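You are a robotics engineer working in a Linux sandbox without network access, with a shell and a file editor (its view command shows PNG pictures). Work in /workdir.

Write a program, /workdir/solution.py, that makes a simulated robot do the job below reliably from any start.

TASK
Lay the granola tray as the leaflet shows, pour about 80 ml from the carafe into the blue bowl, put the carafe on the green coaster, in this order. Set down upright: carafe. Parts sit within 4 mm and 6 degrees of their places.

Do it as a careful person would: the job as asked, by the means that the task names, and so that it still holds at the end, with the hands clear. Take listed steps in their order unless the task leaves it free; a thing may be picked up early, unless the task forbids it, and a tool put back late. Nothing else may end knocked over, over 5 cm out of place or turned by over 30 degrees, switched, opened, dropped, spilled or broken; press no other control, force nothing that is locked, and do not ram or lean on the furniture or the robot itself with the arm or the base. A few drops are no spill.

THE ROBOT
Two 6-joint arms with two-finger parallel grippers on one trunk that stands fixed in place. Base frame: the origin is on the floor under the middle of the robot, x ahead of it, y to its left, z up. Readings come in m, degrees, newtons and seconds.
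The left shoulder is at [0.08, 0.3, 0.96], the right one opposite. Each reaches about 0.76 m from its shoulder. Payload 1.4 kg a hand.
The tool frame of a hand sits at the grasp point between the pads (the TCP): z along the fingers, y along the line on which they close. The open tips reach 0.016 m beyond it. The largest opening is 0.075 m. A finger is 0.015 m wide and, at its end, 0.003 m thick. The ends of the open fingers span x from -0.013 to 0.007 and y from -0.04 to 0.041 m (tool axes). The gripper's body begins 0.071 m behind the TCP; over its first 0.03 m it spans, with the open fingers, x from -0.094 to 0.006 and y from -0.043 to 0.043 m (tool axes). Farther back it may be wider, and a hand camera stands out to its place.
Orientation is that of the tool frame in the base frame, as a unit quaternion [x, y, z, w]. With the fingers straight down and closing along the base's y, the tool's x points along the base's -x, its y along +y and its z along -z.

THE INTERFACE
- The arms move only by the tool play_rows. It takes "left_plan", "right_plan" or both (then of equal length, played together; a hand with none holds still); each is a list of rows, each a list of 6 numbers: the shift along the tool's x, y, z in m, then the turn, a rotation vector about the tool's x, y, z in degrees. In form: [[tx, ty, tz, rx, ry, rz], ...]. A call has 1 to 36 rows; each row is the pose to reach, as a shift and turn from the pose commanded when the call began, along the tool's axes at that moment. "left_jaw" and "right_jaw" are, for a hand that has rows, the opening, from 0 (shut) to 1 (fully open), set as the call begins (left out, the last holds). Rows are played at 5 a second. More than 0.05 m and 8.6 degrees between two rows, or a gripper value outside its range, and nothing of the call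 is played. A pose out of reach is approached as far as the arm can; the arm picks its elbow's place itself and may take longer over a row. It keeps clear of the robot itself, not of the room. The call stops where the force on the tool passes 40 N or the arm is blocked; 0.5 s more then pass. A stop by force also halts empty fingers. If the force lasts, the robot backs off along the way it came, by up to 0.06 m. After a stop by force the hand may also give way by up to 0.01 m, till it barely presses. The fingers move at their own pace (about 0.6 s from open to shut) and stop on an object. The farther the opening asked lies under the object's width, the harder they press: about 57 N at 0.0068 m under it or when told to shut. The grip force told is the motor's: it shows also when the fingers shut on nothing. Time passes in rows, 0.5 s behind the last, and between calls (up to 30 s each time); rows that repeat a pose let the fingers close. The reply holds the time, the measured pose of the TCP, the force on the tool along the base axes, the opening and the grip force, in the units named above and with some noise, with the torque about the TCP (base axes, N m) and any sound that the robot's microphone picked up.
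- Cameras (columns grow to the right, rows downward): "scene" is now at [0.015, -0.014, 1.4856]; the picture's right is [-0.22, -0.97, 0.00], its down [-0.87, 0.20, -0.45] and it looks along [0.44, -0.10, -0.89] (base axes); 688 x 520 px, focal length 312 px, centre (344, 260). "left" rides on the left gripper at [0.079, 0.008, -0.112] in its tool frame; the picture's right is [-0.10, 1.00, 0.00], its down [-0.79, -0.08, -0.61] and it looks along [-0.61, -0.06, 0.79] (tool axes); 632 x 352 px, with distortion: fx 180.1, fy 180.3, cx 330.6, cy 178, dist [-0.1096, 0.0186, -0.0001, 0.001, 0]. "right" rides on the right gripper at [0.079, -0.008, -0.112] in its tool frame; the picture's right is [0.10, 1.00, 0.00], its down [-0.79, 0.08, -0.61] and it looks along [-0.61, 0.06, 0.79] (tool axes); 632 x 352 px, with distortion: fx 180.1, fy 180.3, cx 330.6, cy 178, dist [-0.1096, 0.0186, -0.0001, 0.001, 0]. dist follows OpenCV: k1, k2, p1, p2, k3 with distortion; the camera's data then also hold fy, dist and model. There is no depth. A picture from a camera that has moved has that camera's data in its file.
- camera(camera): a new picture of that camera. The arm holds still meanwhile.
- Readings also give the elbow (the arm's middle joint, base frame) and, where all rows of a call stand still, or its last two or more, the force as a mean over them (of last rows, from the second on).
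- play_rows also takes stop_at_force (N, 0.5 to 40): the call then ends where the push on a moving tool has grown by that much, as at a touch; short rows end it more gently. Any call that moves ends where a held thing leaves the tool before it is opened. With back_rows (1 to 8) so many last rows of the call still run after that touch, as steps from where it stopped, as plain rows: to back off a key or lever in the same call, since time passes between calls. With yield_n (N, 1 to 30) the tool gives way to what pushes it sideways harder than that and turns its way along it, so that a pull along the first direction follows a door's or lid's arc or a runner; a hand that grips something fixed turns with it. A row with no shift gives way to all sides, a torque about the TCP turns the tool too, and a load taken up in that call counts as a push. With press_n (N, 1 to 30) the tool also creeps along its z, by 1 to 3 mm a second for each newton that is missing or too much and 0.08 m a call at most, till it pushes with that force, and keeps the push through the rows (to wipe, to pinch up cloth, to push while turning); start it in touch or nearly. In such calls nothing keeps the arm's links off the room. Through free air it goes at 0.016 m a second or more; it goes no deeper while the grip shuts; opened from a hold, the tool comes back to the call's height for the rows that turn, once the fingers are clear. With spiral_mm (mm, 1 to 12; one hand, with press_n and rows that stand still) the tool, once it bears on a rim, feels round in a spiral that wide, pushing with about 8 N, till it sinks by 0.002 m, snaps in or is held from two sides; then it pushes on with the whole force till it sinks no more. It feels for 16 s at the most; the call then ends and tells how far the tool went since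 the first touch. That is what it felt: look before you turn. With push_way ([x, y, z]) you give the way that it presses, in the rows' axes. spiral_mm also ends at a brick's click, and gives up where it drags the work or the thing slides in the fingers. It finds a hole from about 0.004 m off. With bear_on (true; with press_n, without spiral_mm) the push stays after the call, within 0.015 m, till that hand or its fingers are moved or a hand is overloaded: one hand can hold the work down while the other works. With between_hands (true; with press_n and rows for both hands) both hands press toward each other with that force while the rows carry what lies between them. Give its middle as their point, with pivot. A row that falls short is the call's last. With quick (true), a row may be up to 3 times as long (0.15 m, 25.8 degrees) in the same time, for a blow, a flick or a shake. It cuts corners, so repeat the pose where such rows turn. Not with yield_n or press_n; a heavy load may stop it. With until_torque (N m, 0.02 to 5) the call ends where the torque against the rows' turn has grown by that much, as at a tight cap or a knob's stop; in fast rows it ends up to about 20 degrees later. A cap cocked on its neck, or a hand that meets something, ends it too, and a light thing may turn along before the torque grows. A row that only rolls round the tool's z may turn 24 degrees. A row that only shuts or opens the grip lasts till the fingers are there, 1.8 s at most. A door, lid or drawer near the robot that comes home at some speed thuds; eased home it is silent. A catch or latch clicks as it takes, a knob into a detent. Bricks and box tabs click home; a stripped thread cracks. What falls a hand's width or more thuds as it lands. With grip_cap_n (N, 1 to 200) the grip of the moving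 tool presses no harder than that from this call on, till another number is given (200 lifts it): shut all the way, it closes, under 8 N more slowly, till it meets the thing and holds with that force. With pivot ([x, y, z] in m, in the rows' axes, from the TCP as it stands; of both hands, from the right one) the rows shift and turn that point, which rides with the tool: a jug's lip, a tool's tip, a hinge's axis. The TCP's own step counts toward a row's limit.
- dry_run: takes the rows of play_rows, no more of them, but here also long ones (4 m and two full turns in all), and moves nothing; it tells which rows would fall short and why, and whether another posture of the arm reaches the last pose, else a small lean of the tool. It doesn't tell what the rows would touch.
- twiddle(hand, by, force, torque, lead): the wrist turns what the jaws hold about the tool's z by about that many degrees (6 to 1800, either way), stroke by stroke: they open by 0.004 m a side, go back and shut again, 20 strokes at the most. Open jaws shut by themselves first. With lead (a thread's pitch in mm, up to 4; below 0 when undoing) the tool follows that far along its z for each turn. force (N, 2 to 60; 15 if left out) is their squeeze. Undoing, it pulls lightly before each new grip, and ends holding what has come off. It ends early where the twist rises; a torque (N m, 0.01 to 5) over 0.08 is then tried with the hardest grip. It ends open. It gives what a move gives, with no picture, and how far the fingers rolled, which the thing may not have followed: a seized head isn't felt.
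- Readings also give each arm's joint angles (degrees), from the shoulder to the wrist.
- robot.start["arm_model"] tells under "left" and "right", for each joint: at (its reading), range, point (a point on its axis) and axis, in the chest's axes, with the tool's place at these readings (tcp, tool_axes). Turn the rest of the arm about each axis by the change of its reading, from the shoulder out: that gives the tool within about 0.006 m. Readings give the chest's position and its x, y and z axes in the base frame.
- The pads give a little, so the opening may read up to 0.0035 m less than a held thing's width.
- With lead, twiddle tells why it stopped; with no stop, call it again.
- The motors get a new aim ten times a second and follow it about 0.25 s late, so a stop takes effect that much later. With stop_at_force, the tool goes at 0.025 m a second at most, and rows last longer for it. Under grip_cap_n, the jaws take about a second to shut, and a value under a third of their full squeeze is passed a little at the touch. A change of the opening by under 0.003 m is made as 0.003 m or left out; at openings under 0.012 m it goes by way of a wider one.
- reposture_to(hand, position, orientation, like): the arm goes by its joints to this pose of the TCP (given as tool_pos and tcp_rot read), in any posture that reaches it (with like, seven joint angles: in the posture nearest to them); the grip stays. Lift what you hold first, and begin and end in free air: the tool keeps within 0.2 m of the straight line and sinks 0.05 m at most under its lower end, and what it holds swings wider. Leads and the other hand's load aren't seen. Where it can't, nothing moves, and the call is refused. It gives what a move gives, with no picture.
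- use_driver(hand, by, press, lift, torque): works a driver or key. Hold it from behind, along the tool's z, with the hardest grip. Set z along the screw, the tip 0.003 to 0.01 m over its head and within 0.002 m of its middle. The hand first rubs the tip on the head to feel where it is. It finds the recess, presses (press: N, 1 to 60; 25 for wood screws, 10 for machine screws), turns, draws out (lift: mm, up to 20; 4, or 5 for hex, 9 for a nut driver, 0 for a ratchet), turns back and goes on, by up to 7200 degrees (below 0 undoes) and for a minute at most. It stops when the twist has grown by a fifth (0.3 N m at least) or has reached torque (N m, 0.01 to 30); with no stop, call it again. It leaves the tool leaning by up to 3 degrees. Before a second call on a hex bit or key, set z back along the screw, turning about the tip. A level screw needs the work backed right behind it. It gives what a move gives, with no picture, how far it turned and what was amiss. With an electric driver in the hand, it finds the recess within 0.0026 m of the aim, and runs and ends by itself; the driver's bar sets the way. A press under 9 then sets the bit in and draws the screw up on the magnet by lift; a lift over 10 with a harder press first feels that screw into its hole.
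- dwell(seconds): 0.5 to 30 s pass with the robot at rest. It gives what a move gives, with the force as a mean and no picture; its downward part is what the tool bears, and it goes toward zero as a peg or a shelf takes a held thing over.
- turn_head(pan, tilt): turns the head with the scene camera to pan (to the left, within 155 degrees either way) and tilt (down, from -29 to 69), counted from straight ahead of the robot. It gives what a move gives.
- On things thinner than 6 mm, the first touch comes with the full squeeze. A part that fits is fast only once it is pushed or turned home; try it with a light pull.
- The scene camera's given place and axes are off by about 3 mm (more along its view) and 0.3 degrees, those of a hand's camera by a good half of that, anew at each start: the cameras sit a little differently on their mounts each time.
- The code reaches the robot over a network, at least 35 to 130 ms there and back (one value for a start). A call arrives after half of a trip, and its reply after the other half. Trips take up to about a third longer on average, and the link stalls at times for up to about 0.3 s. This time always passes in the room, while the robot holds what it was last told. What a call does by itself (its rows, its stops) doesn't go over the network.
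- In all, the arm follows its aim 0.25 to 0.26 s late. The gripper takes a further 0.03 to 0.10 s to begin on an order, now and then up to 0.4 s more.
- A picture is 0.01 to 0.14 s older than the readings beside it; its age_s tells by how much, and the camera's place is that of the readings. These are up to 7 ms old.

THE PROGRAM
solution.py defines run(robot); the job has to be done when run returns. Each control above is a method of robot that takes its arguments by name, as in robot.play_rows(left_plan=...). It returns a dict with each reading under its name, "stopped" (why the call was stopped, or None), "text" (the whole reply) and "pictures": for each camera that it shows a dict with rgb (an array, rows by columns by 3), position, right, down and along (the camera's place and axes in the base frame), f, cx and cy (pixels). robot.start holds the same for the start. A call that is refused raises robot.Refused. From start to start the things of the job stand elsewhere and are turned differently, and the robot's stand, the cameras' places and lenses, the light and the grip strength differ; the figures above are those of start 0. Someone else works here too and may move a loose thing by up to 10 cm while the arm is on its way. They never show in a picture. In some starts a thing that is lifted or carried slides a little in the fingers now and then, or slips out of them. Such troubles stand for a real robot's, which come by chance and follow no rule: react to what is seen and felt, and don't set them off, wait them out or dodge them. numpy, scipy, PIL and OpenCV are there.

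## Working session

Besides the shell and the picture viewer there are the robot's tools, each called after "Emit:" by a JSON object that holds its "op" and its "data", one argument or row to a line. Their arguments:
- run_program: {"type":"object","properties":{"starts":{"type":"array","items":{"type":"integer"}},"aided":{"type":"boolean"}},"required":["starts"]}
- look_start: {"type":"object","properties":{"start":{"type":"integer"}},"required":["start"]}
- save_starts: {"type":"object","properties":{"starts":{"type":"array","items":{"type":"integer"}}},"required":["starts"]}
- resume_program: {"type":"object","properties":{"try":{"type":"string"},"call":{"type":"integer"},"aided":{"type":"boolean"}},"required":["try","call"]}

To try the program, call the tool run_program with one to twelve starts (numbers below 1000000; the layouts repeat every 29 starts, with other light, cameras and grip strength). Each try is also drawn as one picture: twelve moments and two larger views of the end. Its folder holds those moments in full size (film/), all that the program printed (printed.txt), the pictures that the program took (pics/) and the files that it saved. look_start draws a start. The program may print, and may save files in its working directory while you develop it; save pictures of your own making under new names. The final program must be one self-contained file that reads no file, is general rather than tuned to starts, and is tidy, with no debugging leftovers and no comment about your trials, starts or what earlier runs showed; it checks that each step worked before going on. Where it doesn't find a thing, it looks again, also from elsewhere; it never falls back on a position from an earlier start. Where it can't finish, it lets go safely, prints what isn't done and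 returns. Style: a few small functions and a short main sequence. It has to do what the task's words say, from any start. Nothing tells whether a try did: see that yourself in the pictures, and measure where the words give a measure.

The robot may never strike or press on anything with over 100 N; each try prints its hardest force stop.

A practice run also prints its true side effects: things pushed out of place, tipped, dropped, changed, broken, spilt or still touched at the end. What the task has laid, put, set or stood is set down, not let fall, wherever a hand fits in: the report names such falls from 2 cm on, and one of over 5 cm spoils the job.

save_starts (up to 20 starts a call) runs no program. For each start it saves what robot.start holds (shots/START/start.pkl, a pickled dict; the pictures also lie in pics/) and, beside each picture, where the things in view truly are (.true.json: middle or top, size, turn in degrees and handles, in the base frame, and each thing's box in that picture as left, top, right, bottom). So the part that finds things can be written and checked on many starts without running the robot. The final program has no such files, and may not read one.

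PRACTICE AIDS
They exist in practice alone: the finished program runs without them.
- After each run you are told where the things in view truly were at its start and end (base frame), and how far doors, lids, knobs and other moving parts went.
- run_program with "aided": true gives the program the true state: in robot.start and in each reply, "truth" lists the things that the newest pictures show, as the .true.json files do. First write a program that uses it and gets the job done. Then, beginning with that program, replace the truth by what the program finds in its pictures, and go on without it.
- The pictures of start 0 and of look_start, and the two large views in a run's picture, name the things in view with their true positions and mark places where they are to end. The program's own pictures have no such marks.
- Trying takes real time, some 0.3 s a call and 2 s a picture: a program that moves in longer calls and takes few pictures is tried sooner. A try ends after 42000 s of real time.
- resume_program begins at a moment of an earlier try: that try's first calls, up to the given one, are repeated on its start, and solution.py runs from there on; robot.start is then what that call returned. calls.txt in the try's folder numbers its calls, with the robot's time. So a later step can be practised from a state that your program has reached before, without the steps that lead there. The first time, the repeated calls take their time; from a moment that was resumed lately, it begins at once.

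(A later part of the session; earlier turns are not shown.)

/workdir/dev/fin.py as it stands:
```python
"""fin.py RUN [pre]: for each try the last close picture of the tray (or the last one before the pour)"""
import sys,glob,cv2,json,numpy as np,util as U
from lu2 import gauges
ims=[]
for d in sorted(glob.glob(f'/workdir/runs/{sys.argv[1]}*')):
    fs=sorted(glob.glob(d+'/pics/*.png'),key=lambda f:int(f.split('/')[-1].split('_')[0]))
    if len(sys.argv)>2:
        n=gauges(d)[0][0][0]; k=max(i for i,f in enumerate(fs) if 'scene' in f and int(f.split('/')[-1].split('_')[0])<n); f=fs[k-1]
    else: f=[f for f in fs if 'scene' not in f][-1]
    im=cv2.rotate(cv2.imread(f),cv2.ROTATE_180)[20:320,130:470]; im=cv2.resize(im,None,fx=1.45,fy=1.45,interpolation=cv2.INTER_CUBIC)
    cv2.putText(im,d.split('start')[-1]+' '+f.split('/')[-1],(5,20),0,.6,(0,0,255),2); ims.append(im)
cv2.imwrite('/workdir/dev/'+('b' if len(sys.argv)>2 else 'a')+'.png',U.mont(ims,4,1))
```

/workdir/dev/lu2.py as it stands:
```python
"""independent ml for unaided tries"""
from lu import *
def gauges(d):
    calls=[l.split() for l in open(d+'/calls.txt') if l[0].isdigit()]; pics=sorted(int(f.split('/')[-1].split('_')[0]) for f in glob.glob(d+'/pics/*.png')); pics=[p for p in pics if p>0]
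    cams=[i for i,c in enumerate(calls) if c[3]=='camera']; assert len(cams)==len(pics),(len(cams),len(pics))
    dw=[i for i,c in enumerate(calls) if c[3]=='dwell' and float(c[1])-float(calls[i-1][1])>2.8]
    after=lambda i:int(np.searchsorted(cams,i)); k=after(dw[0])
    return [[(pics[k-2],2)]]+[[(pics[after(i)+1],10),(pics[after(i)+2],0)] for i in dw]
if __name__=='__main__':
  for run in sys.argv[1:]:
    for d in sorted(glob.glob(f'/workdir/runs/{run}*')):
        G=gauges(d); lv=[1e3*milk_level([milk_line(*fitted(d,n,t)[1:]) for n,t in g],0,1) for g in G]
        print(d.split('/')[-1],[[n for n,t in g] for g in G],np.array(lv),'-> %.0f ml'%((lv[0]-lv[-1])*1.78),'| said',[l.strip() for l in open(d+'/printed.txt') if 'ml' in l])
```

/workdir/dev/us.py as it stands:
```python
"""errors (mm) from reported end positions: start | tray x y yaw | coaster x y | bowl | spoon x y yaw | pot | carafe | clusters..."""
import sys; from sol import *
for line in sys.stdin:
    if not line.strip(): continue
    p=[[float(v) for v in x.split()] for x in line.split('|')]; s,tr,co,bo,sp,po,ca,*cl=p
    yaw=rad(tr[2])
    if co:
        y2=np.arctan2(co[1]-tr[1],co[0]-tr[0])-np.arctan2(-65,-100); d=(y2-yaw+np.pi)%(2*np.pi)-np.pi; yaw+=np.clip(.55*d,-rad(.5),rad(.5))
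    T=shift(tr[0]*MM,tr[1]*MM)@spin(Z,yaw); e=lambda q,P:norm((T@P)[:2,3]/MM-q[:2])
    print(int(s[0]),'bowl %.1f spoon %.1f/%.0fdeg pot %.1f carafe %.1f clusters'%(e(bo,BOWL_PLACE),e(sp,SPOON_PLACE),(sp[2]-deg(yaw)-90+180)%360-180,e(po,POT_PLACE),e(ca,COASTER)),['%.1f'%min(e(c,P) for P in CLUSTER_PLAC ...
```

Emit:
{"op": "run_program", "data": {
  "starts": [131,132,133,134,135,136,137,138,139,140]
}}

```text
start 131: the program ran to its end; ended at 645 s after 380 calls; force stops 0; side effects: none; picture: runs/043_start131/film.png
truly, at the start (base frame, m): blue bowl middle [0.504, 0.252, 0.768], turned -88.0 degrees; breakfast spoon middle [0.423, -0.495, 0.754], turned -23.0 degrees; syrup pot middle [0.404, -0.362, 0.766], turned -113.0 degrees; large granola cluster middle [0.365, 0.362, 0.755], turned -88.0 degrees; large granola cluster middle [0.348, 0.292, 0.755], turned -38.0 degrees; large granola cluster middle [0.37, 0.223, 0.755], turned 12.0 degrees; bamboo granola tray middle [0.461, -0.057, 0.75], turned -78.0 degrees; carafe middle [0.543, -0.405, 0.8], turned -113.0 degrees; green coaster top [0.377, 0.028, 0.752], turned 102.0 degrees; breakfast parts tray middle [0.442, 0.295, 0.745], turned -88.0 degrees; breakfast fittings tray middle [0.453, -0.426, 0.745], turned -113.0 degrees; breakfast leaflet middle [0.722, 0.003, 0.873], turned -90.0 degrees
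truly, at the end (base frame, m): blue bowl middle [0.472, -0.05, 0.772], turned -92.0 degrees; breakfast spoon middle [0.483, -0.163, 0.758], turned 12.0 degrees; syrup pot middle [0.505, 0.063, 0.77], turned 19.0 degrees; large granola cluster middle [0.457, -0.032, 0.763], turned 143.0 degrees; large granola cluster middle [0.464, -0.067, 0.763], turned -65.0 degrees; large granola cluster middle [0.49, -0.043, 0.763], turned 102.0 degrees; bamboo granola tray middle [0.461, -0.057, 0.75], turned -78.0 degrees; carafe middle [0.377, 0.027, 0.808], turned 9.0 degrees; green coaster top [0.377, 0.028, 0.752], turned 102.0 degrees; breakfast fittings tray middle [0.453, -0.426, 0.745], turned -113.0 degrees
80 ml poured

start 132: the program ran to its end; ended at 996 s after 585 calls; force stops 0; side effects: none; picture: runs/043_start132/film.png
truly, at the start (base frame, m): blue bowl middle [0.551, 0.294, 0.768], turned -92.0 degrees; breakfast spoon middle [0.448, -0.397, 0.754], turned -76.0 degrees; syrup pot middle [0.543, -0.301, 0.766], turned -166.0 degrees; large granola cluster middle [0.421, 0.413, 0.755], turned -92.0 degrees; large granola cluster middle [0.398, 0.344, 0.755], turned -42.0 degrees; large granola cluster middle [0.416, 0.274, 0.755], turned 8.0 degrees; bamboo granola tray middle [0.474, 0.044, 0.75], turned 13.0 degrees; carafe middle [0.593, -0.438, 0.8], turned -166.0 degrees; green coaster top [0.391, -0.041, 0.752], turned -167.0 degrees; breakfast parts tray middle [0.493, 0.341, 0.745], turned -92.0 degrees; breakfast fittings tray middle [0.521, -0.379, 0.745], turned -166.0 degrees
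truly, at the end (base frame, m): blue bowl middle [0.468, 0.054, 0.772], turned -155.0 degrees; breakfast spoon middle [0.579, 0.067, 0.758], turned 102.0 degrees; syrup pot middle [0.355, 0.084, 0.77], turned -132.0 degrees; large granola cluster middle [0.462, 0.073, 0.763], turned 121.0 degrees; large granola cluster middle [0.452, 0.041, 0.763], turned -72.0 degrees; large granola cluster middle [0.486, 0.05, 0.763], turned 40.0 degrees; bamboo granola tray middle [0.475, 0.043, 0.75], turned 13.0 degrees; carafe middle [0.393, -0.041, 0.808], turned -46.0 degrees; green coaster top [0.393, -0.043, 0.752], turned -167.0 degrees
the cluster is no longer seen in the fingers; looking again
the cluster is no longer seen in the fingers; looking again
82 ml poured

start 133: the program ran to its end; ended at 792 s after 458 calls; force stops 0; side effects: none; picture: runs/043_start133/film.png
truly, at the start (base frame, m): blue bowl middle [0.545, 0.247, 0.768], turned -90.0 degrees; breakfast spoon middle [0.461, -0.428, 0.754], turned -4.0 degrees; syrup pot middle [0.399, -0.308, 0.766], turned -94.0 degrees; large granola cluster middle [0.411, 0.363, 0.755], turned -90.0 degrees; large granola cluster middle [0.391, 0.293, 0.755], turned -40.0 degrees; large granola cluster middle [0.411, 0.224, 0.755], turned 10.0 degrees; bamboo granola tray middle [0.535, -0.03, 0.75], turned -85.0 degrees; carafe middle [0.545, -0.303, 0.8], turned -94.0 degrees; green coaster top [0.461, 0.064, 0.752], turned 95.0 degrees; breakfast fittings tray middle [0.467, -0.353, 0.745], turned -94.0 degrees; breakfast parts tray middle [0.486, 0.293, 0.745], turned -90.0 degrees
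truly, at the end (base frame, m): blue bowl middle [0.545, -0.02, 0.772], turned -67.0 degrees; breakfast spoon middle [0.545, -0.137, 0.758], turned 5.0 degrees; syrup pot middle [0.592, 0.084, 0.77], turned 15.0 degrees; large granola cluster middle [0.535, -0.003, 0.763], turned 158.0 degrees; large granola cluster middle [0.564, -0.018, 0.763], turned 13.0 degrees; large granola cluster middle [0.537, -0.039, 0.763], turned 15.0 degrees; bamboo granola tray middle [0.535, -0.029, 0.75], turned -85.0 degrees; carafe middle [0.461, 0.062, 0.808], turned -79.0 degrees; green coaster top [0.461, 0.064, 0.752], turned 95.0 degrees
the cluster is not where it was; looking again
the right arm was stopped: stopped in row 15 (right hand): the held thing left the tool; the commanded pose is now the measured one; looking again
81 ml poured

start 134: the program ran to its end; ended at 701 s after 396 calls; force stops 0; side effects: none; picture: runs/043_start134/film.png
truly, at the start (base frame, m): blue bowl middle [0.447, 0.301, 0.768], turned -93.0 degrees; breakfast spoon middle [0.548, -0.352, 0.754], turned 90.0 degrees; syrup pot middle [0.433, -0.423, 0.766], turned 0.0 degrees; large granola cluster middle [0.319, 0.423, 0.755], turned -93.0 degrees; large granola cluster middle [0.295, 0.355, 0.755], turned -43.0 degrees; large granola cluster middle [0.311, 0.284, 0.755], turned 7.0 degrees; bamboo granola tray middle [0.373, -0.019, 0.75], turned 90.0 degrees; carafe middle [0.418, -0.277, 0.8], turned 1.0 degrees; green coaster top [0.437, -0.119, 0.752], turned -90.0 degrees; breakfast parts tray middle [0.39, 0.35, 0.745], turned -93.0 degrees; breakfast fittings tray middle [0.473, -0.352, 0.745], turned 0.0 degrees; granola bar middle [0.56, -0.72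, 0.748], turned -87.0 degrees; breakfast leaflet middle [0.676, 0.083, 0.873], turned -91.0 degrees; flapjack middle [0.56, -0.79, 0.749], turned -94.0 degrees
truly, at the end (base frame, m): blue bowl middle [0.358, -0.026, 0.772], turned -132.0 degrees; breakfast spoon middle [0.372, 0.088, 0.758], turned -180.0 degrees; syrup pot middle [0.305, -0.126, 0.77], turned 52.0 degrees; large granola cluster middle [0.371, -0.041, 0.763], turned 128.0 degrees; large granola cluster middle [0.341, -0.025, 0.763], turned -135.0 degrees; large granola cluster middle [0.372, -0.011, 0.763], turned -26.0 degrees; bamboo granola tray middle [0.373, -0.019, 0.75], turned 90.0 degrees; carafe middle [0.438, -0.12, 0.808], turned 24.0 degrees; green coaster top [0.437, -0.119, 0.752], turned -90.0 degrees; breakfast parts tray middle [0.39, 0.35, 0.745], turned -93.0 degrees; breakfast fittings tray middle [0.473, -0.352, 0.745], turned 0.0 degrees
79 ml poured

start 135: the program ran to its end; ended at 885 s after 531 calls; force stops 0; side effects: none; picture: runs/043_start135/film.png
truly, at the start (base frame, m): blue bowl middle [0.557, 0.31, 0.768], turned -90.0 degrees; breakfast spoon middle [0.577, -0.35, 0.756], turned 132.0 degrees; syrup pot middle [0.538, -0.479, 0.769], turned 42.0 degrees; large granola cluster middle [0.422, 0.424, 0.755], turned -90.0 degrees; large granola cluster middle [0.402, 0.355, 0.755], turned -40.0 degrees; large granola cluster middle [0.423, 0.285, 0.755], turned 10.0 degrees; bamboo granola tray middle [0.476, -0.029, 0.75], turned 17.0 degrees; carafe middle [0.43, -0.381, 0.801], turned 42.0 degrees; green coaster top [0.399, -0.12, 0.752], turned -163.0 degrees; breakfast parts tray middle [0.497, 0.355, 0.745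], turned -90.0 degrees; breakfast fittings tray middle [0.521, -0.4, 0.747], turned 42.0 degrees
truly, at the end (base frame, m): blue bowl middle [0.471, -0.018, 0.772], turned -138.0 degrees; breakfast spoon middle [0.582, 0.001, 0.758], turned 106.0 degrees; syrup pot middle [0.357, 0.005, 0.77], turned 114.0 degrees; large granola cluster middle [0.456, -0.035, 0.763], turned 96.0 degrees; large granola cluster middle [0.488, -0.024, 0.763], turned -124.0 degrees; large granola cluster middle [0.465, -0.002, 0.763], turned 8.0 degrees; bamboo granola tray middle [0.478, -0.029, 0.75], turned 17.0 degrees; carafe middle [0.402, -0.119, 0.808], turned -180.0 degrees; green coaster top [0.401, -0.12, 0.752], turned -163.0 degrees
the spoon is not where it was; looking again
77 ml poured

start 136: the program ran to its end; ended at 606 s after 358 calls; force stops 0; side effects: none; picture: runs/043_start136/film.png
truly, at the start (base frame, m): blue bowl middle [0.514, 0.136, 0.768], turned -90.0 degrees; breakfast spoon middle [0.444, -0.524, 0.754], turned 0.0 degrees; syrup pot middle [0.373, -0.41, 0.766], turned -90.0 degrees; large granola cluster middle [0.378, 0.25, 0.755], turned -90.0 degrees; large granola cluster middle [0.359, 0.18, 0.755], turned -40.0 degrees; large granola cluster middle [0.38, 0.11, 0.755], turned 10.0 degrees; bamboo granola tray middle [0.417, -0.132, 0.75], turned -81.0 degrees; carafe middle [0.518, -0.394, 0.8], turned -90.0 degrees; green coaster top [0.338, -0.043, 0.752], turned 99.0 degrees; breakfast parts tray middle [0.453, 0.181, 0.745], turned -90.0 degrees; breakfast fittings tray middle [0.443, -0.449, 0.745], turned -90.0 degrees; breakfast leaflet middle [0.742, -0.129, 0.873], turned -96.0 degrees
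truly, at the end (base frame, m): blue bowl middle [0.429, -0.123, 0.772], turned -94.0 degrees; breakfast spoon middle [0.436, -0.239, 0.758], turned 9.0 degrees; syrup pot middle [0.468, -0.013, 0.77], turned 72.0 degrees; large granola cluster middle [0.42, -0.14, 0.763], turned -116.0 degrees; large granola cluster middle [0.446, -0.121, 0.763], turned -112.0 degrees; large granola cluster middle [0.416, -0.108, 0.763], turned 36.0 degrees; bamboo granola tray middle [0.417, -0.131, 0.75], turned -81.0 degrees; carafe middle [0.338, -0.043, 0.808], turned -21.0 degrees; green coaster top [0.338, -0.042, 0.752], turned 99.0 degrees; breakfast fittings tray middle [0.443, -0.449, 0.745], turned -90.0 degrees
the spoon is not where it was; looking again
81 ml poured

start 137: the program ran to its end; ended at 680 s after 389 calls; force stops 0; side effects: none; picture: runs/043_start137/film.png
truly, at the start (base frame, m): blue bowl middle [0.546, 0.278, 0.768], turned -89.0 degrees; breakfast spoon middle [0.452, -0.421, 0.754], turned -105.0 degrees; syrup pot middle [0.582, -0.384, 0.766], turned 165.0 degrees; large granola cluster middle [0.408, 0.389, 0.755], turned -89.0 degrees; large granola cluster middle [0.39, 0.319, 0.755], turned -39.0 degrees; large granola cluster middle [0.412, 0.25, 0.755], turned 11.0 degrees; bamboo granola tray middle [0.486, -0.005, 0.75], turned -88.0 degrees; carafe middle [0.558, -0.528, 0.8], turned 165.0 degrees; green coaster top [0.418, 0.093, 0.752], turned 92.0 degrees; breakfast parts tray middle [0.485, 0.321, 0.745], turned -89.0 degrees; breakfast fittings tray middle [0.525, -0.441, 0.745], turned 165.0 degrees; granola bar middle [0.66, -0.77, 0.748], turned -87.0 degrees
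truly, at the end (base frame, m): blue bowl middle [0.497, 0.002, 0.772], turned -106.0 degrees; breakfast spoon middle [0.491, -0.113, 0.758], turned 2.0 degrees; syrup pot middle [0.551, 0.105, 0.77], turned -143.0 degrees; large granola cluster middle [0.486, 0.02, 0.763], turned 136.0 degrees; large granola cluster middle [0.517, 0.002, 0.763], turned -107.0 degrees; large granola cluster middle [0.488, -0.015, 0.763], turned -7.0 degrees; bamboo granola tray middle [0.486, -0.005, 0.75], turned -88.0 degrees; carafe middle [0.419, 0.092, 0.808], turned -64.0 degrees; green coaster top [0.418, 0.093, 0.752], turned 92.0 degrees
78 ml poured

start 138: the program ran to its end; ended at 735 s after 401 calls; force stops 0; side effects: none; picture: runs/043_start138/film.png
truly, at the start (base frame, m): blue bowl middle [0.445, 0.347, 0.768], turned -93.0 degrees; breakfast spoon middle [0.456, -0.395, 0.754], turned 30.0 degrees; syrup pot middle [0.338, -0.33, 0.766], turned -61.0 degrees; large granola cluster middle [0.317, 0.47, 0.755], turned -93.0 degrees; large granola cluster middle [0.294, 0.401, 0.755], turned -43.0 degrees; large granola cluster middle [0.31, 0.331, 0.755], turned 7.0 degrees; bamboo granola tray middle [0.377, 0.078, 0.75], turned -15.0 degrees; carafe middle [0.457, -0.245, 0.8], turned -61.0 degrees; green coaster top [0.263, 0.042, 0.752], turned 165.0 degrees; breakfast fittings tray middle [0.419, -0.33, 0.745], turned -61.0 degrees; breakfast parts tray middle [0.388, 0.396, 0.745], turned -93.0 degrees; breakfast leaflet middle [0.68, 0.127, 0.873], turned -91.0 degrees; granola bar middle [0.56, -0.67, 0.748], turned -87.0 degrees
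truly, at the end (base frame, m): blue bowl middle [0.376, 0.09, 0.772], turned -130.0 degrees; breakfast spoon middle [0.481, 0.051, 0.758], turned 75.0 degrees; syrup pot middle [0.29, 0.172, 0.77], turned 143.0 degrees; large granola cluster middle [0.353, 0.087, 0.763], turned 172.0 degrees; large granola cluster middle [0.387, 0.078, 0.763], turned 171.0 degrees; large granola cluster middle [0.378, 0.111, 0.763], turned 164.0 degrees; bamboo granola tray middle [0.377, 0.078, 0.75], turned -15.0 degrees; carafe middle [0.263, 0.041, 0.808], turned 4.0 degrees; green coaster top [0.263, 0.042, 0.752], turned 165.0 degrees; breakfast parts tray middle [0.389, 0.397, 0.745], turned -94.0 degrees; breakfast fittings tray middle [0.419, -0.33, 0.745], turned -60.0 degrees
the spoon is not where it was; looking again
79 ml poured

start 139: the program ran to its end; ended at 634 s after 346 calls; force stops 0; side effects: none; picture: runs/043_start139/film.png
truly, at the start (base frame, m): blue bowl middle [0.496, 0.347, 0.768], turned -90.0 degrees; breakfast spoon middle [0.403, -0.287, 0.755], turned -157.0 degrees; syrup pot middle [0.512, -0.366, 0.768], turned 113.0 degrees; large granola cluster middle [0.36, 0.46, 0.755], turned -90.0 degrees; large granola cluster middle [0.341, 0.39, 0.755], turned -40.0 degrees; large granola cluster middle [0.362, 0.321, 0.755], turned 10.0 degrees; bamboo granola tray middle [0.424, 0.035, 0.75], turned 156.0 degrees; carafe middle [0.384, -0.435, 0.802], turned 113.0 degrees; green coaster top [0.541, 0.055, 0.752], turned -24.0 degrees; breakfast fittings tray middle [0.432, -0.356, 0.747], turned 113.0 degrees; breakfast parts tray middle [0.436, 0.391, 0.745], turned -90.0 degrees; breakfast leaflet middle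 [0.735, 0.106, 0.873], turned -87.0 degrees; granola bar middle [0.61, -0.67, 0.748], turned -87.0 degrees
truly, at the end (base frame, m): blue bowl middle [0.425, 0.022, 0.772], turned -129.0 degrees; breakfast spoon middle [0.324, 0.076, 0.758], turned -113.0 degrees; syrup pot middle [0.497, -0.071, 0.77], turned 108.0 degrees; large granola cluster middle [0.412, 0.037, 0.763], turned 128.0 degrees; large granola cluster middle [0.444, 0.024, 0.763], turned -126.0 degrees; large granola cluster middle [0.416, 0.004, 0.763], turned 174.0 degrees; bamboo granola tray middle [0.424, 0.035, 0.75], turned 156.0 degrees; carafe middle [0.541, 0.053, 0.808], turned 169.0 degrees; green coaster top [0.541, 0.055, 0.752], turned -24.0 degrees; breakfast parts tray middle [0.436, 0.392, 0.745], turned -90.0 degrees; breakfast fittings tray middle [0.432, -0.356, 0.747], turned 113.0 degrees
78 ml poured

start 140: the program ran to its end; ended at 650 s after 365 calls; force stops 0; side effects: none; picture: runs/043_start140/film.png
truly, at the start (base frame, m): blue bowl middle [0.55, 0.312, 0.768], turned -98.0 degrees; breakfast spoon middle [0.479, -0.417, 0.754], turned 5.0 degrees; syrup pot middle [0.4, -0.308, 0.766], turned -85.0 degrees; large granola cluster middle [0.431, 0.443, 0.755], turned -98.0 degrees; large granola cluster middle [0.403, 0.377, 0.755], turned -48.0 degrees; large granola cluster middle [0.413, 0.305, 0.755], turned 2.0 degrees; bamboo granola tray middle [0.46, 0.036, 0.75], turned -84.0 degrees; carafe middle [0.543, -0.281, 0.8], turned -85.0 degrees; green coaster top [0.385, 0.128, 0.752], turned 96.0 degrees; breakfast fittings tray middle [0.473, -0.342, 0.745], turned -85.0 degrees; breakfast parts tray middle [0.496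, 0.365, 0.745], turned -98.0 degrees
truly, at the end (base frame, m): blue bowl middle [0.471, 0.042, 0.772], turned -148.0 degrees; breakfast spoon middle [0.474, -0.072, 0.758], turned 6.0 degrees; syrup pot middle [0.516, 0.151, 0.77], turned -50.0 degrees; large granola cluster middle [0.46, 0.059, 0.763], turned 157.0 degrees; large granola cluster middle [0.491, 0.046, 0.763], turned -111.0 degrees; large granola cluster middle [0.464, 0.027, 0.763], turned -44.0 degrees; bamboo granola tray middle [0.46, 0.036, 0.75], turned -84.0 degrees; carafe middle [0.385, 0.129, 0.808], turned -39.0 degrees; green coaster top [0.385, 0.128, 0.752], turned 96.0 degrees
84 ml poured
```

```bash
cd /workdir/dev; cmp final.py ../solution.py && echo same; python us.py <<'E'
131|461 -57 -78|377 28|472 -50|483 -163 12|505 63|377 27|457 -32|464 -67|490 -43
132|475 43 13|393 -43|468 54|579 67 102|355 84|393 -41|462 73|452 41|486 50
133|535 -29 -85|461 64|545 -20|545 -137 5|592 84|461 62|535 -3|564 -18|537 -39
134|373 -19 90|437 -119|358 -26|372 88 -180|305 -126|438 -120|371 -41|341 -25|372 -11
135|478 -29 17|401 -120|471 -18|582 1 106|357 5|402 -119|456 -35|488 -24|465 -2
136|417 -131 -81|338 -42|429 -123|436 -239 9|468 -13|338 -43|420 -140|446 -121|416 -108
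137|486 -5 -88|418 93|497 2|491 -113 2|551 105|419 92|486 20|517 2|488 -15
138|377 78 -15|263 42|376 90|481 51 75|290 172|263 41|353 87|387 78|378 111
139|424 35 156|541 55|425 22|324 76 -113|497 -71|541 53|412 37|444 24|416 4
140|460 36 -84|385 128|471 42|474 -72 6|516 151|385 129|460 59|491 46|464 27
E
ls /workdir/runs/043_start131/pics | wc -l; python lu2.py 043; python fin.py 043; cp a.png c.png; python fin.py 043 pre; python spn.py 043
```

```text
same
131 bowl 1.4 spoon 0.3/0deg pot 0.6 carafe 0.6 clusters ['2.5', '1.4', '1.8']
132 bowl 1.7 spoon 1.3/-1deg pot 0.9 carafe 2.2 clusters ['0.6', '1.1', '2.5']
133 bowl 2.4 spoon 0.5/-0deg pot 1.1 carafe 2.6 clusters ['2.9', '2.9', '1.4']
134 bowl 3.2 spoon 1.7/0deg pot 0.8 carafe 0.8 clusters ['1.0', '0.4', '3.2']
135 bowl 2.6 spoon 1.5/-1deg pot 2.1 carafe 1.5 clusters ['1.6', '0.3', '2.4']
136 bowl 1.1 spoon 2.8/0deg pot 0.9 carafe 1.0 clusters ['1.8', '1.5', '0.3']
137 bowl 1.0 spoon 1.5/0deg pot 0.5 carafe 1.5 clusters ['2.4', '0.4', '1.1']
138 bowl 2.0 spoon 1.5/0deg pot 0.7 carafe 0.8 clusters ['2.5', '1.4', '1.8']
139 bowl 0.5 spoon 2.5/1deg pot 1.4 carafe 1.6 clusters ['1.1', '0.3', '0.9']
140 bowl 1.3 spoon 2.6/-0deg pot 0.4 carafe 0.5 clusters ['0.3', '0.7', '1.8']
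226
043_start131 [[382], [389, 391], [399, 401]] [81. 43. 34.] -> 84 ml | said ['80 ml poured']
043_start132 [[589], [597, 599], [606, 608]] [73.  40.5 31. ] -> 75 ml | said ['82 ml poured']
043_start133 [[460], [468, 470], [477, 479]] [79.5 44.5 33. ] -> 83 ml | said ['81 ml poured']
043_start134 [[399], [406, 408], [416, 418]] [69. 33. 24.] -> 80 ml | said ['79 ml poured']
043_start135 [[536], [543, 545], [552, 554]] [71.  41.  26.5] -> 79 ml | said ['77 ml poured']
043_start136 [[362], [369, 371], [379, 381]] [80.  47.  37.5] -> 76 ml | said ['81 ml poured']
043_start137 [[386], [393, 395], [403, 405]] [70.5 34.  23. ] -> 85 ml | said ['78 ml poured']
043_start138 [[407], [414, 416], [424, 426]] [66.5 28.5 21. ] -> 81 ml | said ['79 ml poured']
043_start139 [[348], [355, 357], [365, 367]] [71.5 37.  28.5] -> 77 ml | said ['78 ml poured']
043_start140 [[365], [372, 374], [382, 384]] [79. 44. 31.] -> 85 ml | said ['84 ml poured']
```

View /workdir/dev/c.png

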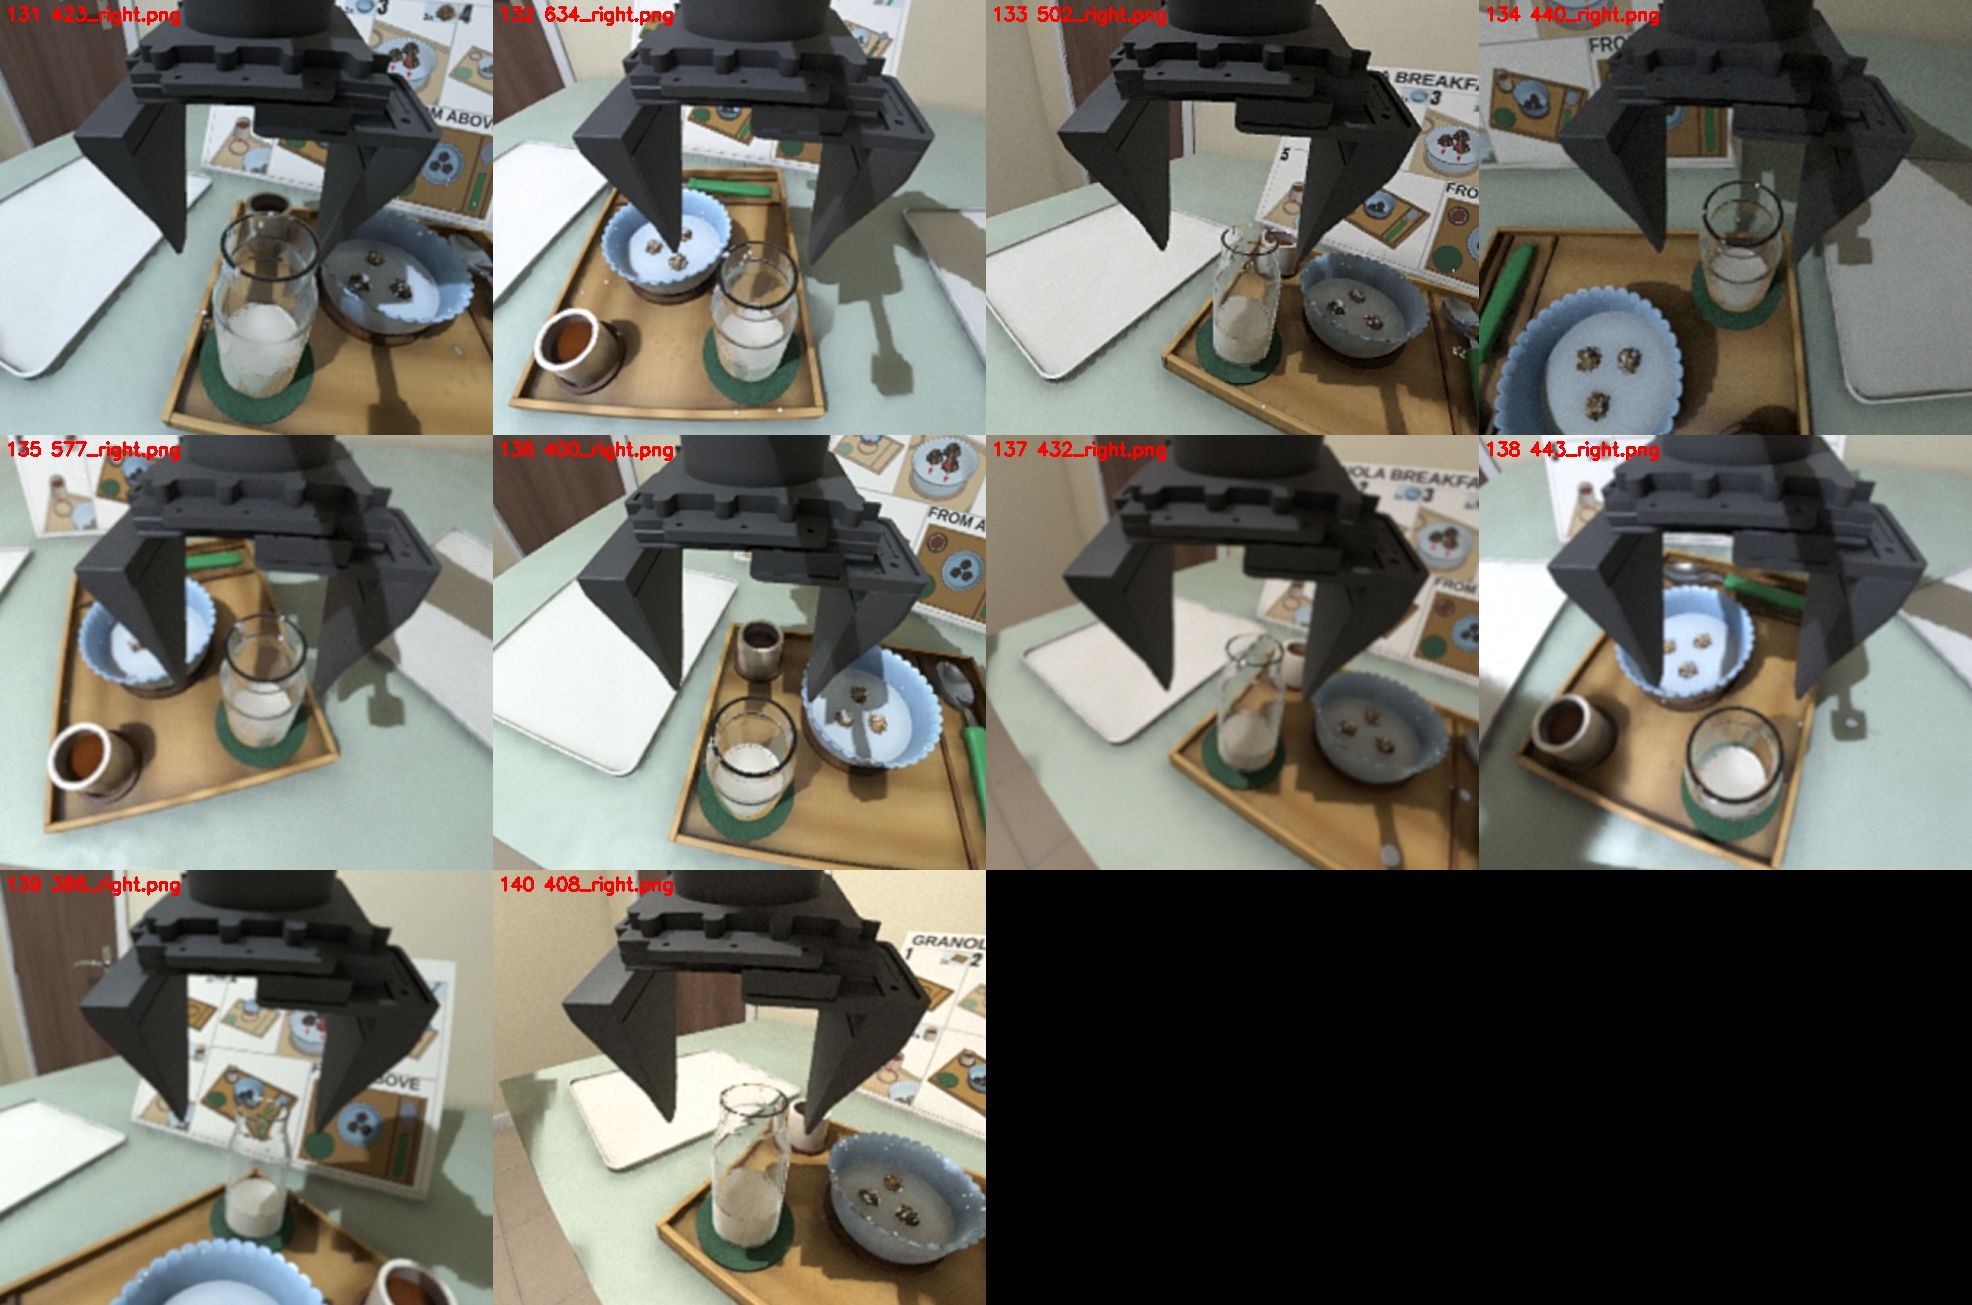

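View /workdir/dev/a.png

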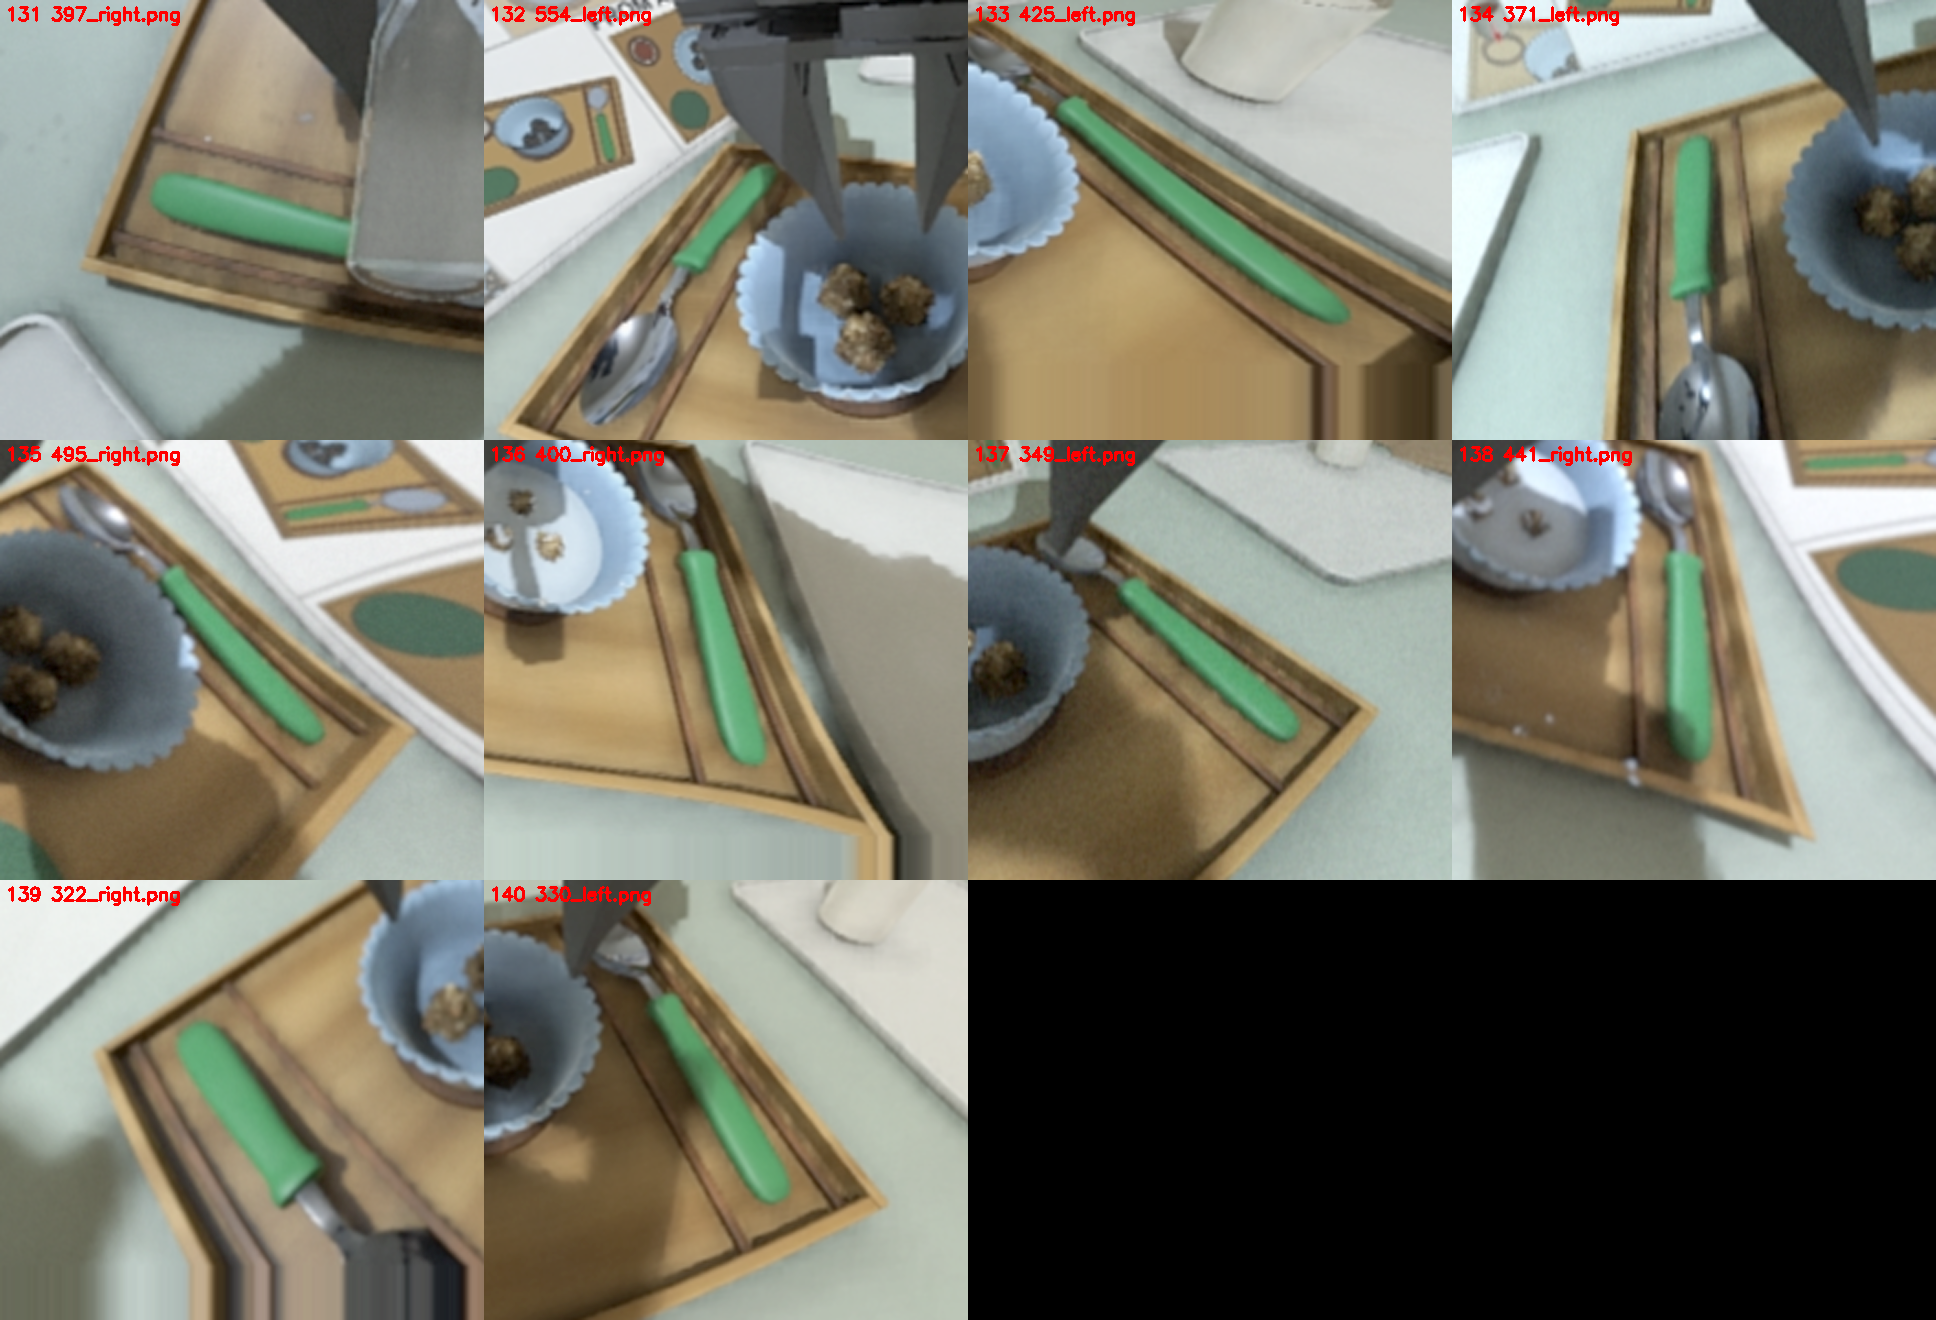

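View /workdir/dev/b.png

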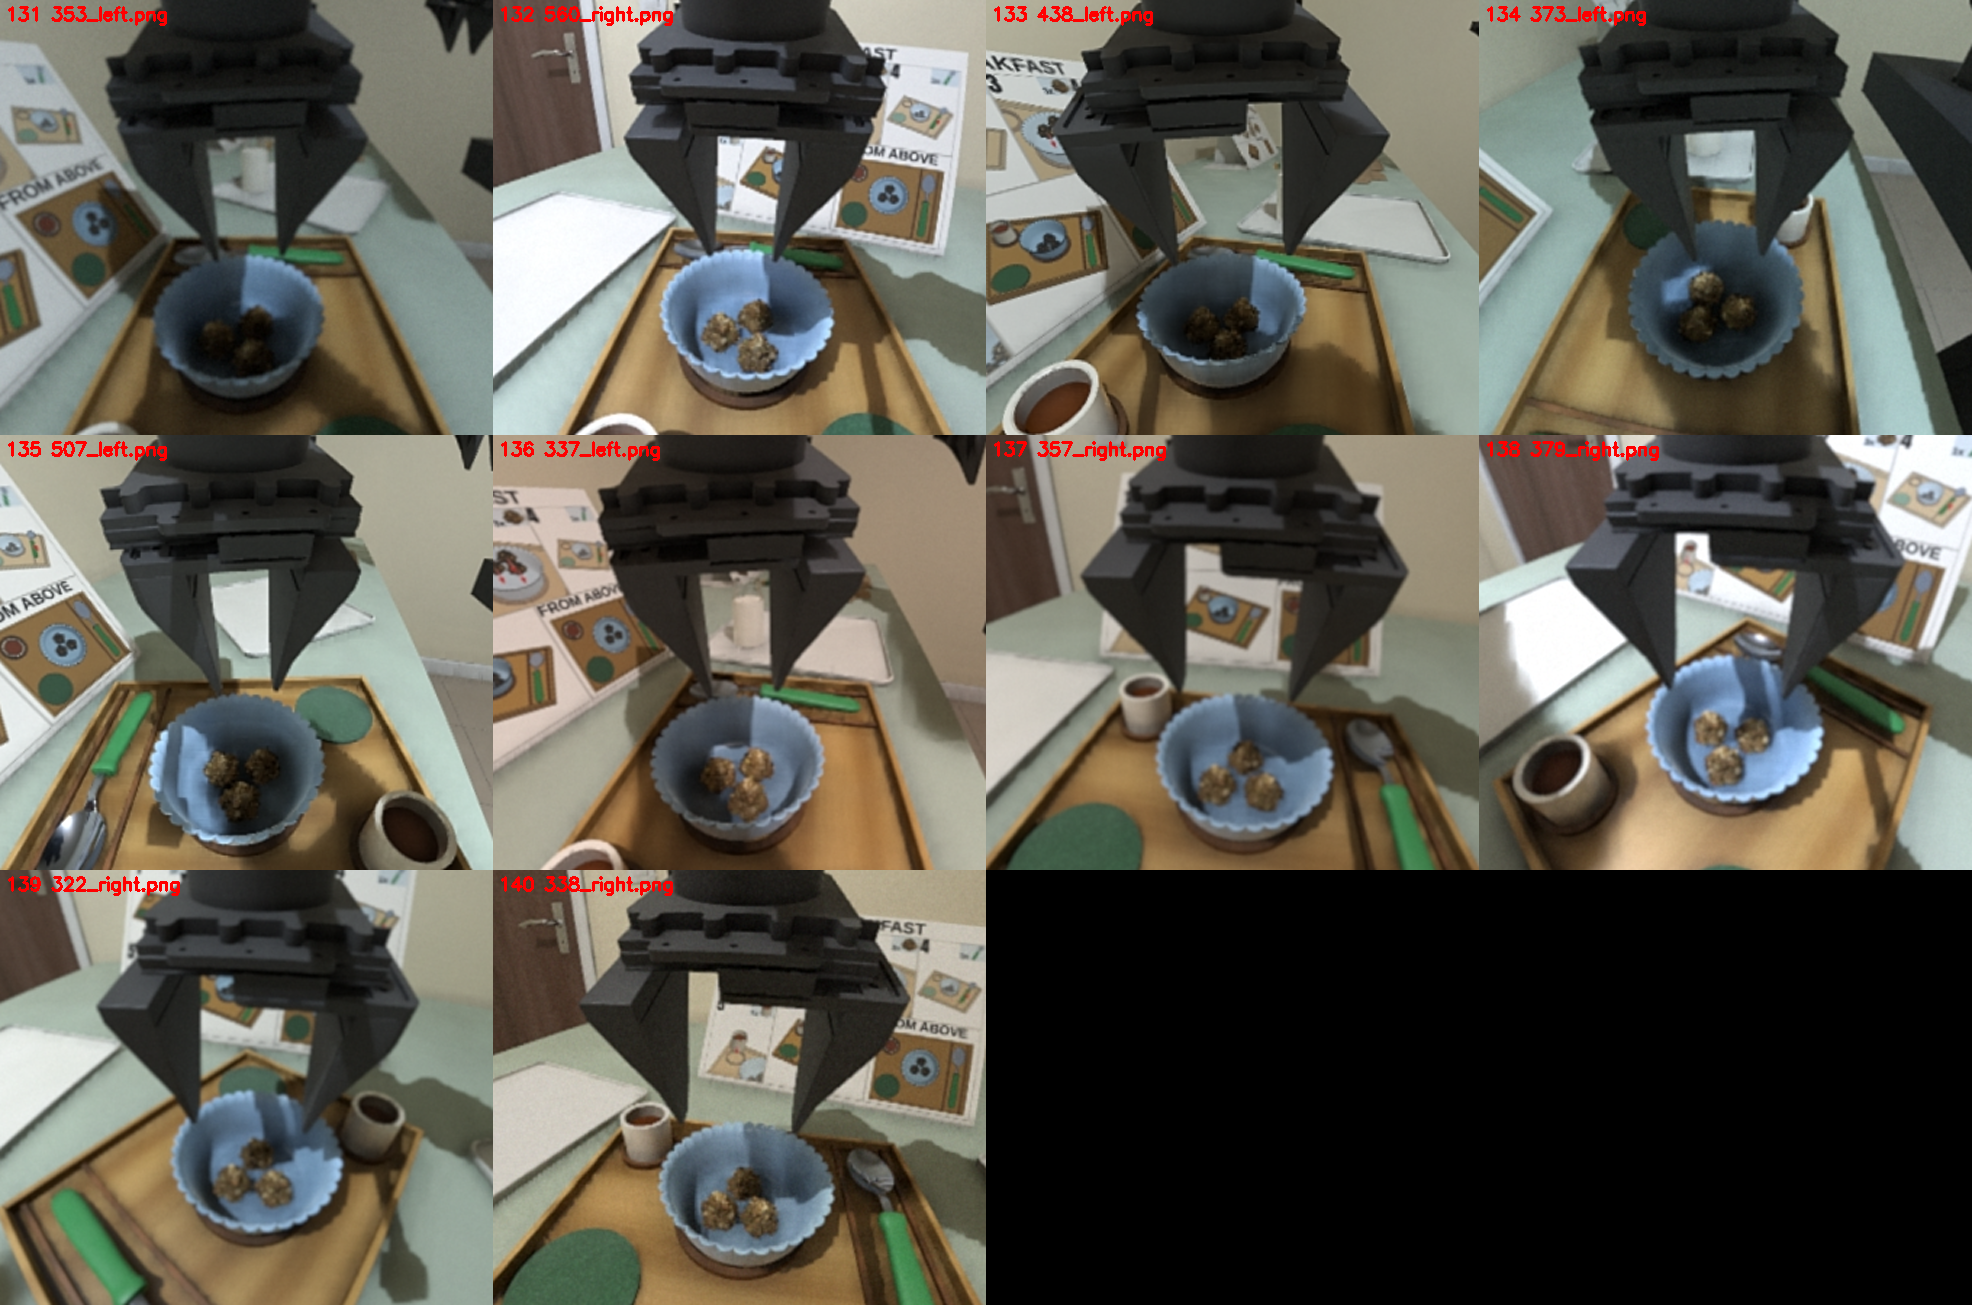

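```bash
cd /workdir && cmp solution.py dev/final.py && wc solution.py && ls && ls dev | head -100
```

```text
 1374  8413 67382 solution.py
dev
pics
runs
shots
solution.py
start0
__pycache__
a.png
an.py
b.png
ba.pkl
ba.py
base.py
bp.pkl
bp.py
bp2.py
bp3.py
bp4.py
build.sh
c.png
ca1.py
ca2.py
cal1.py
cal2.py
cal3.py
cl.py
cl2.py
cl3.py
cl4.py
cl5.py
cm.py
cm2.py
cp0.py
cp1.py
cp2.py
cp3.py
ctl.py
d26.py
d28.py
d29.py
d30.py
d31.py
d32.py
d39.py
e1.py
e2.py
e3.py
e4.py
e5.py
e6.py
e7.py
e8.py
ed.py
ev1.py
ev2.py
ev3.py
exp.py
fin.py
final.py
foot.py
fric.py
fric2.py
full.txt
gr.py
head.txt
inj.txt
k4.py
k5.py
k6.py
kfit.py
kfit2.py
kfit3.py
kfit4.py
kin.py
lagstat.py
last2.py
lay.py
lead.py
leaf.py
leaflet_top.png
lf.py
lf2.py
lf3.py
lf4.py
lf5.py
lo.py
lo2.py
lo3.py
lu.py
lu2.py
lu3.py
lu4.py
lv.py
lv2.py
mont.py
moved.py
parts
parts_c10
parts_c11
parts_c5
parts_c6
parts_c7
parts_c8
parts_c9
path.py
pb.py
```

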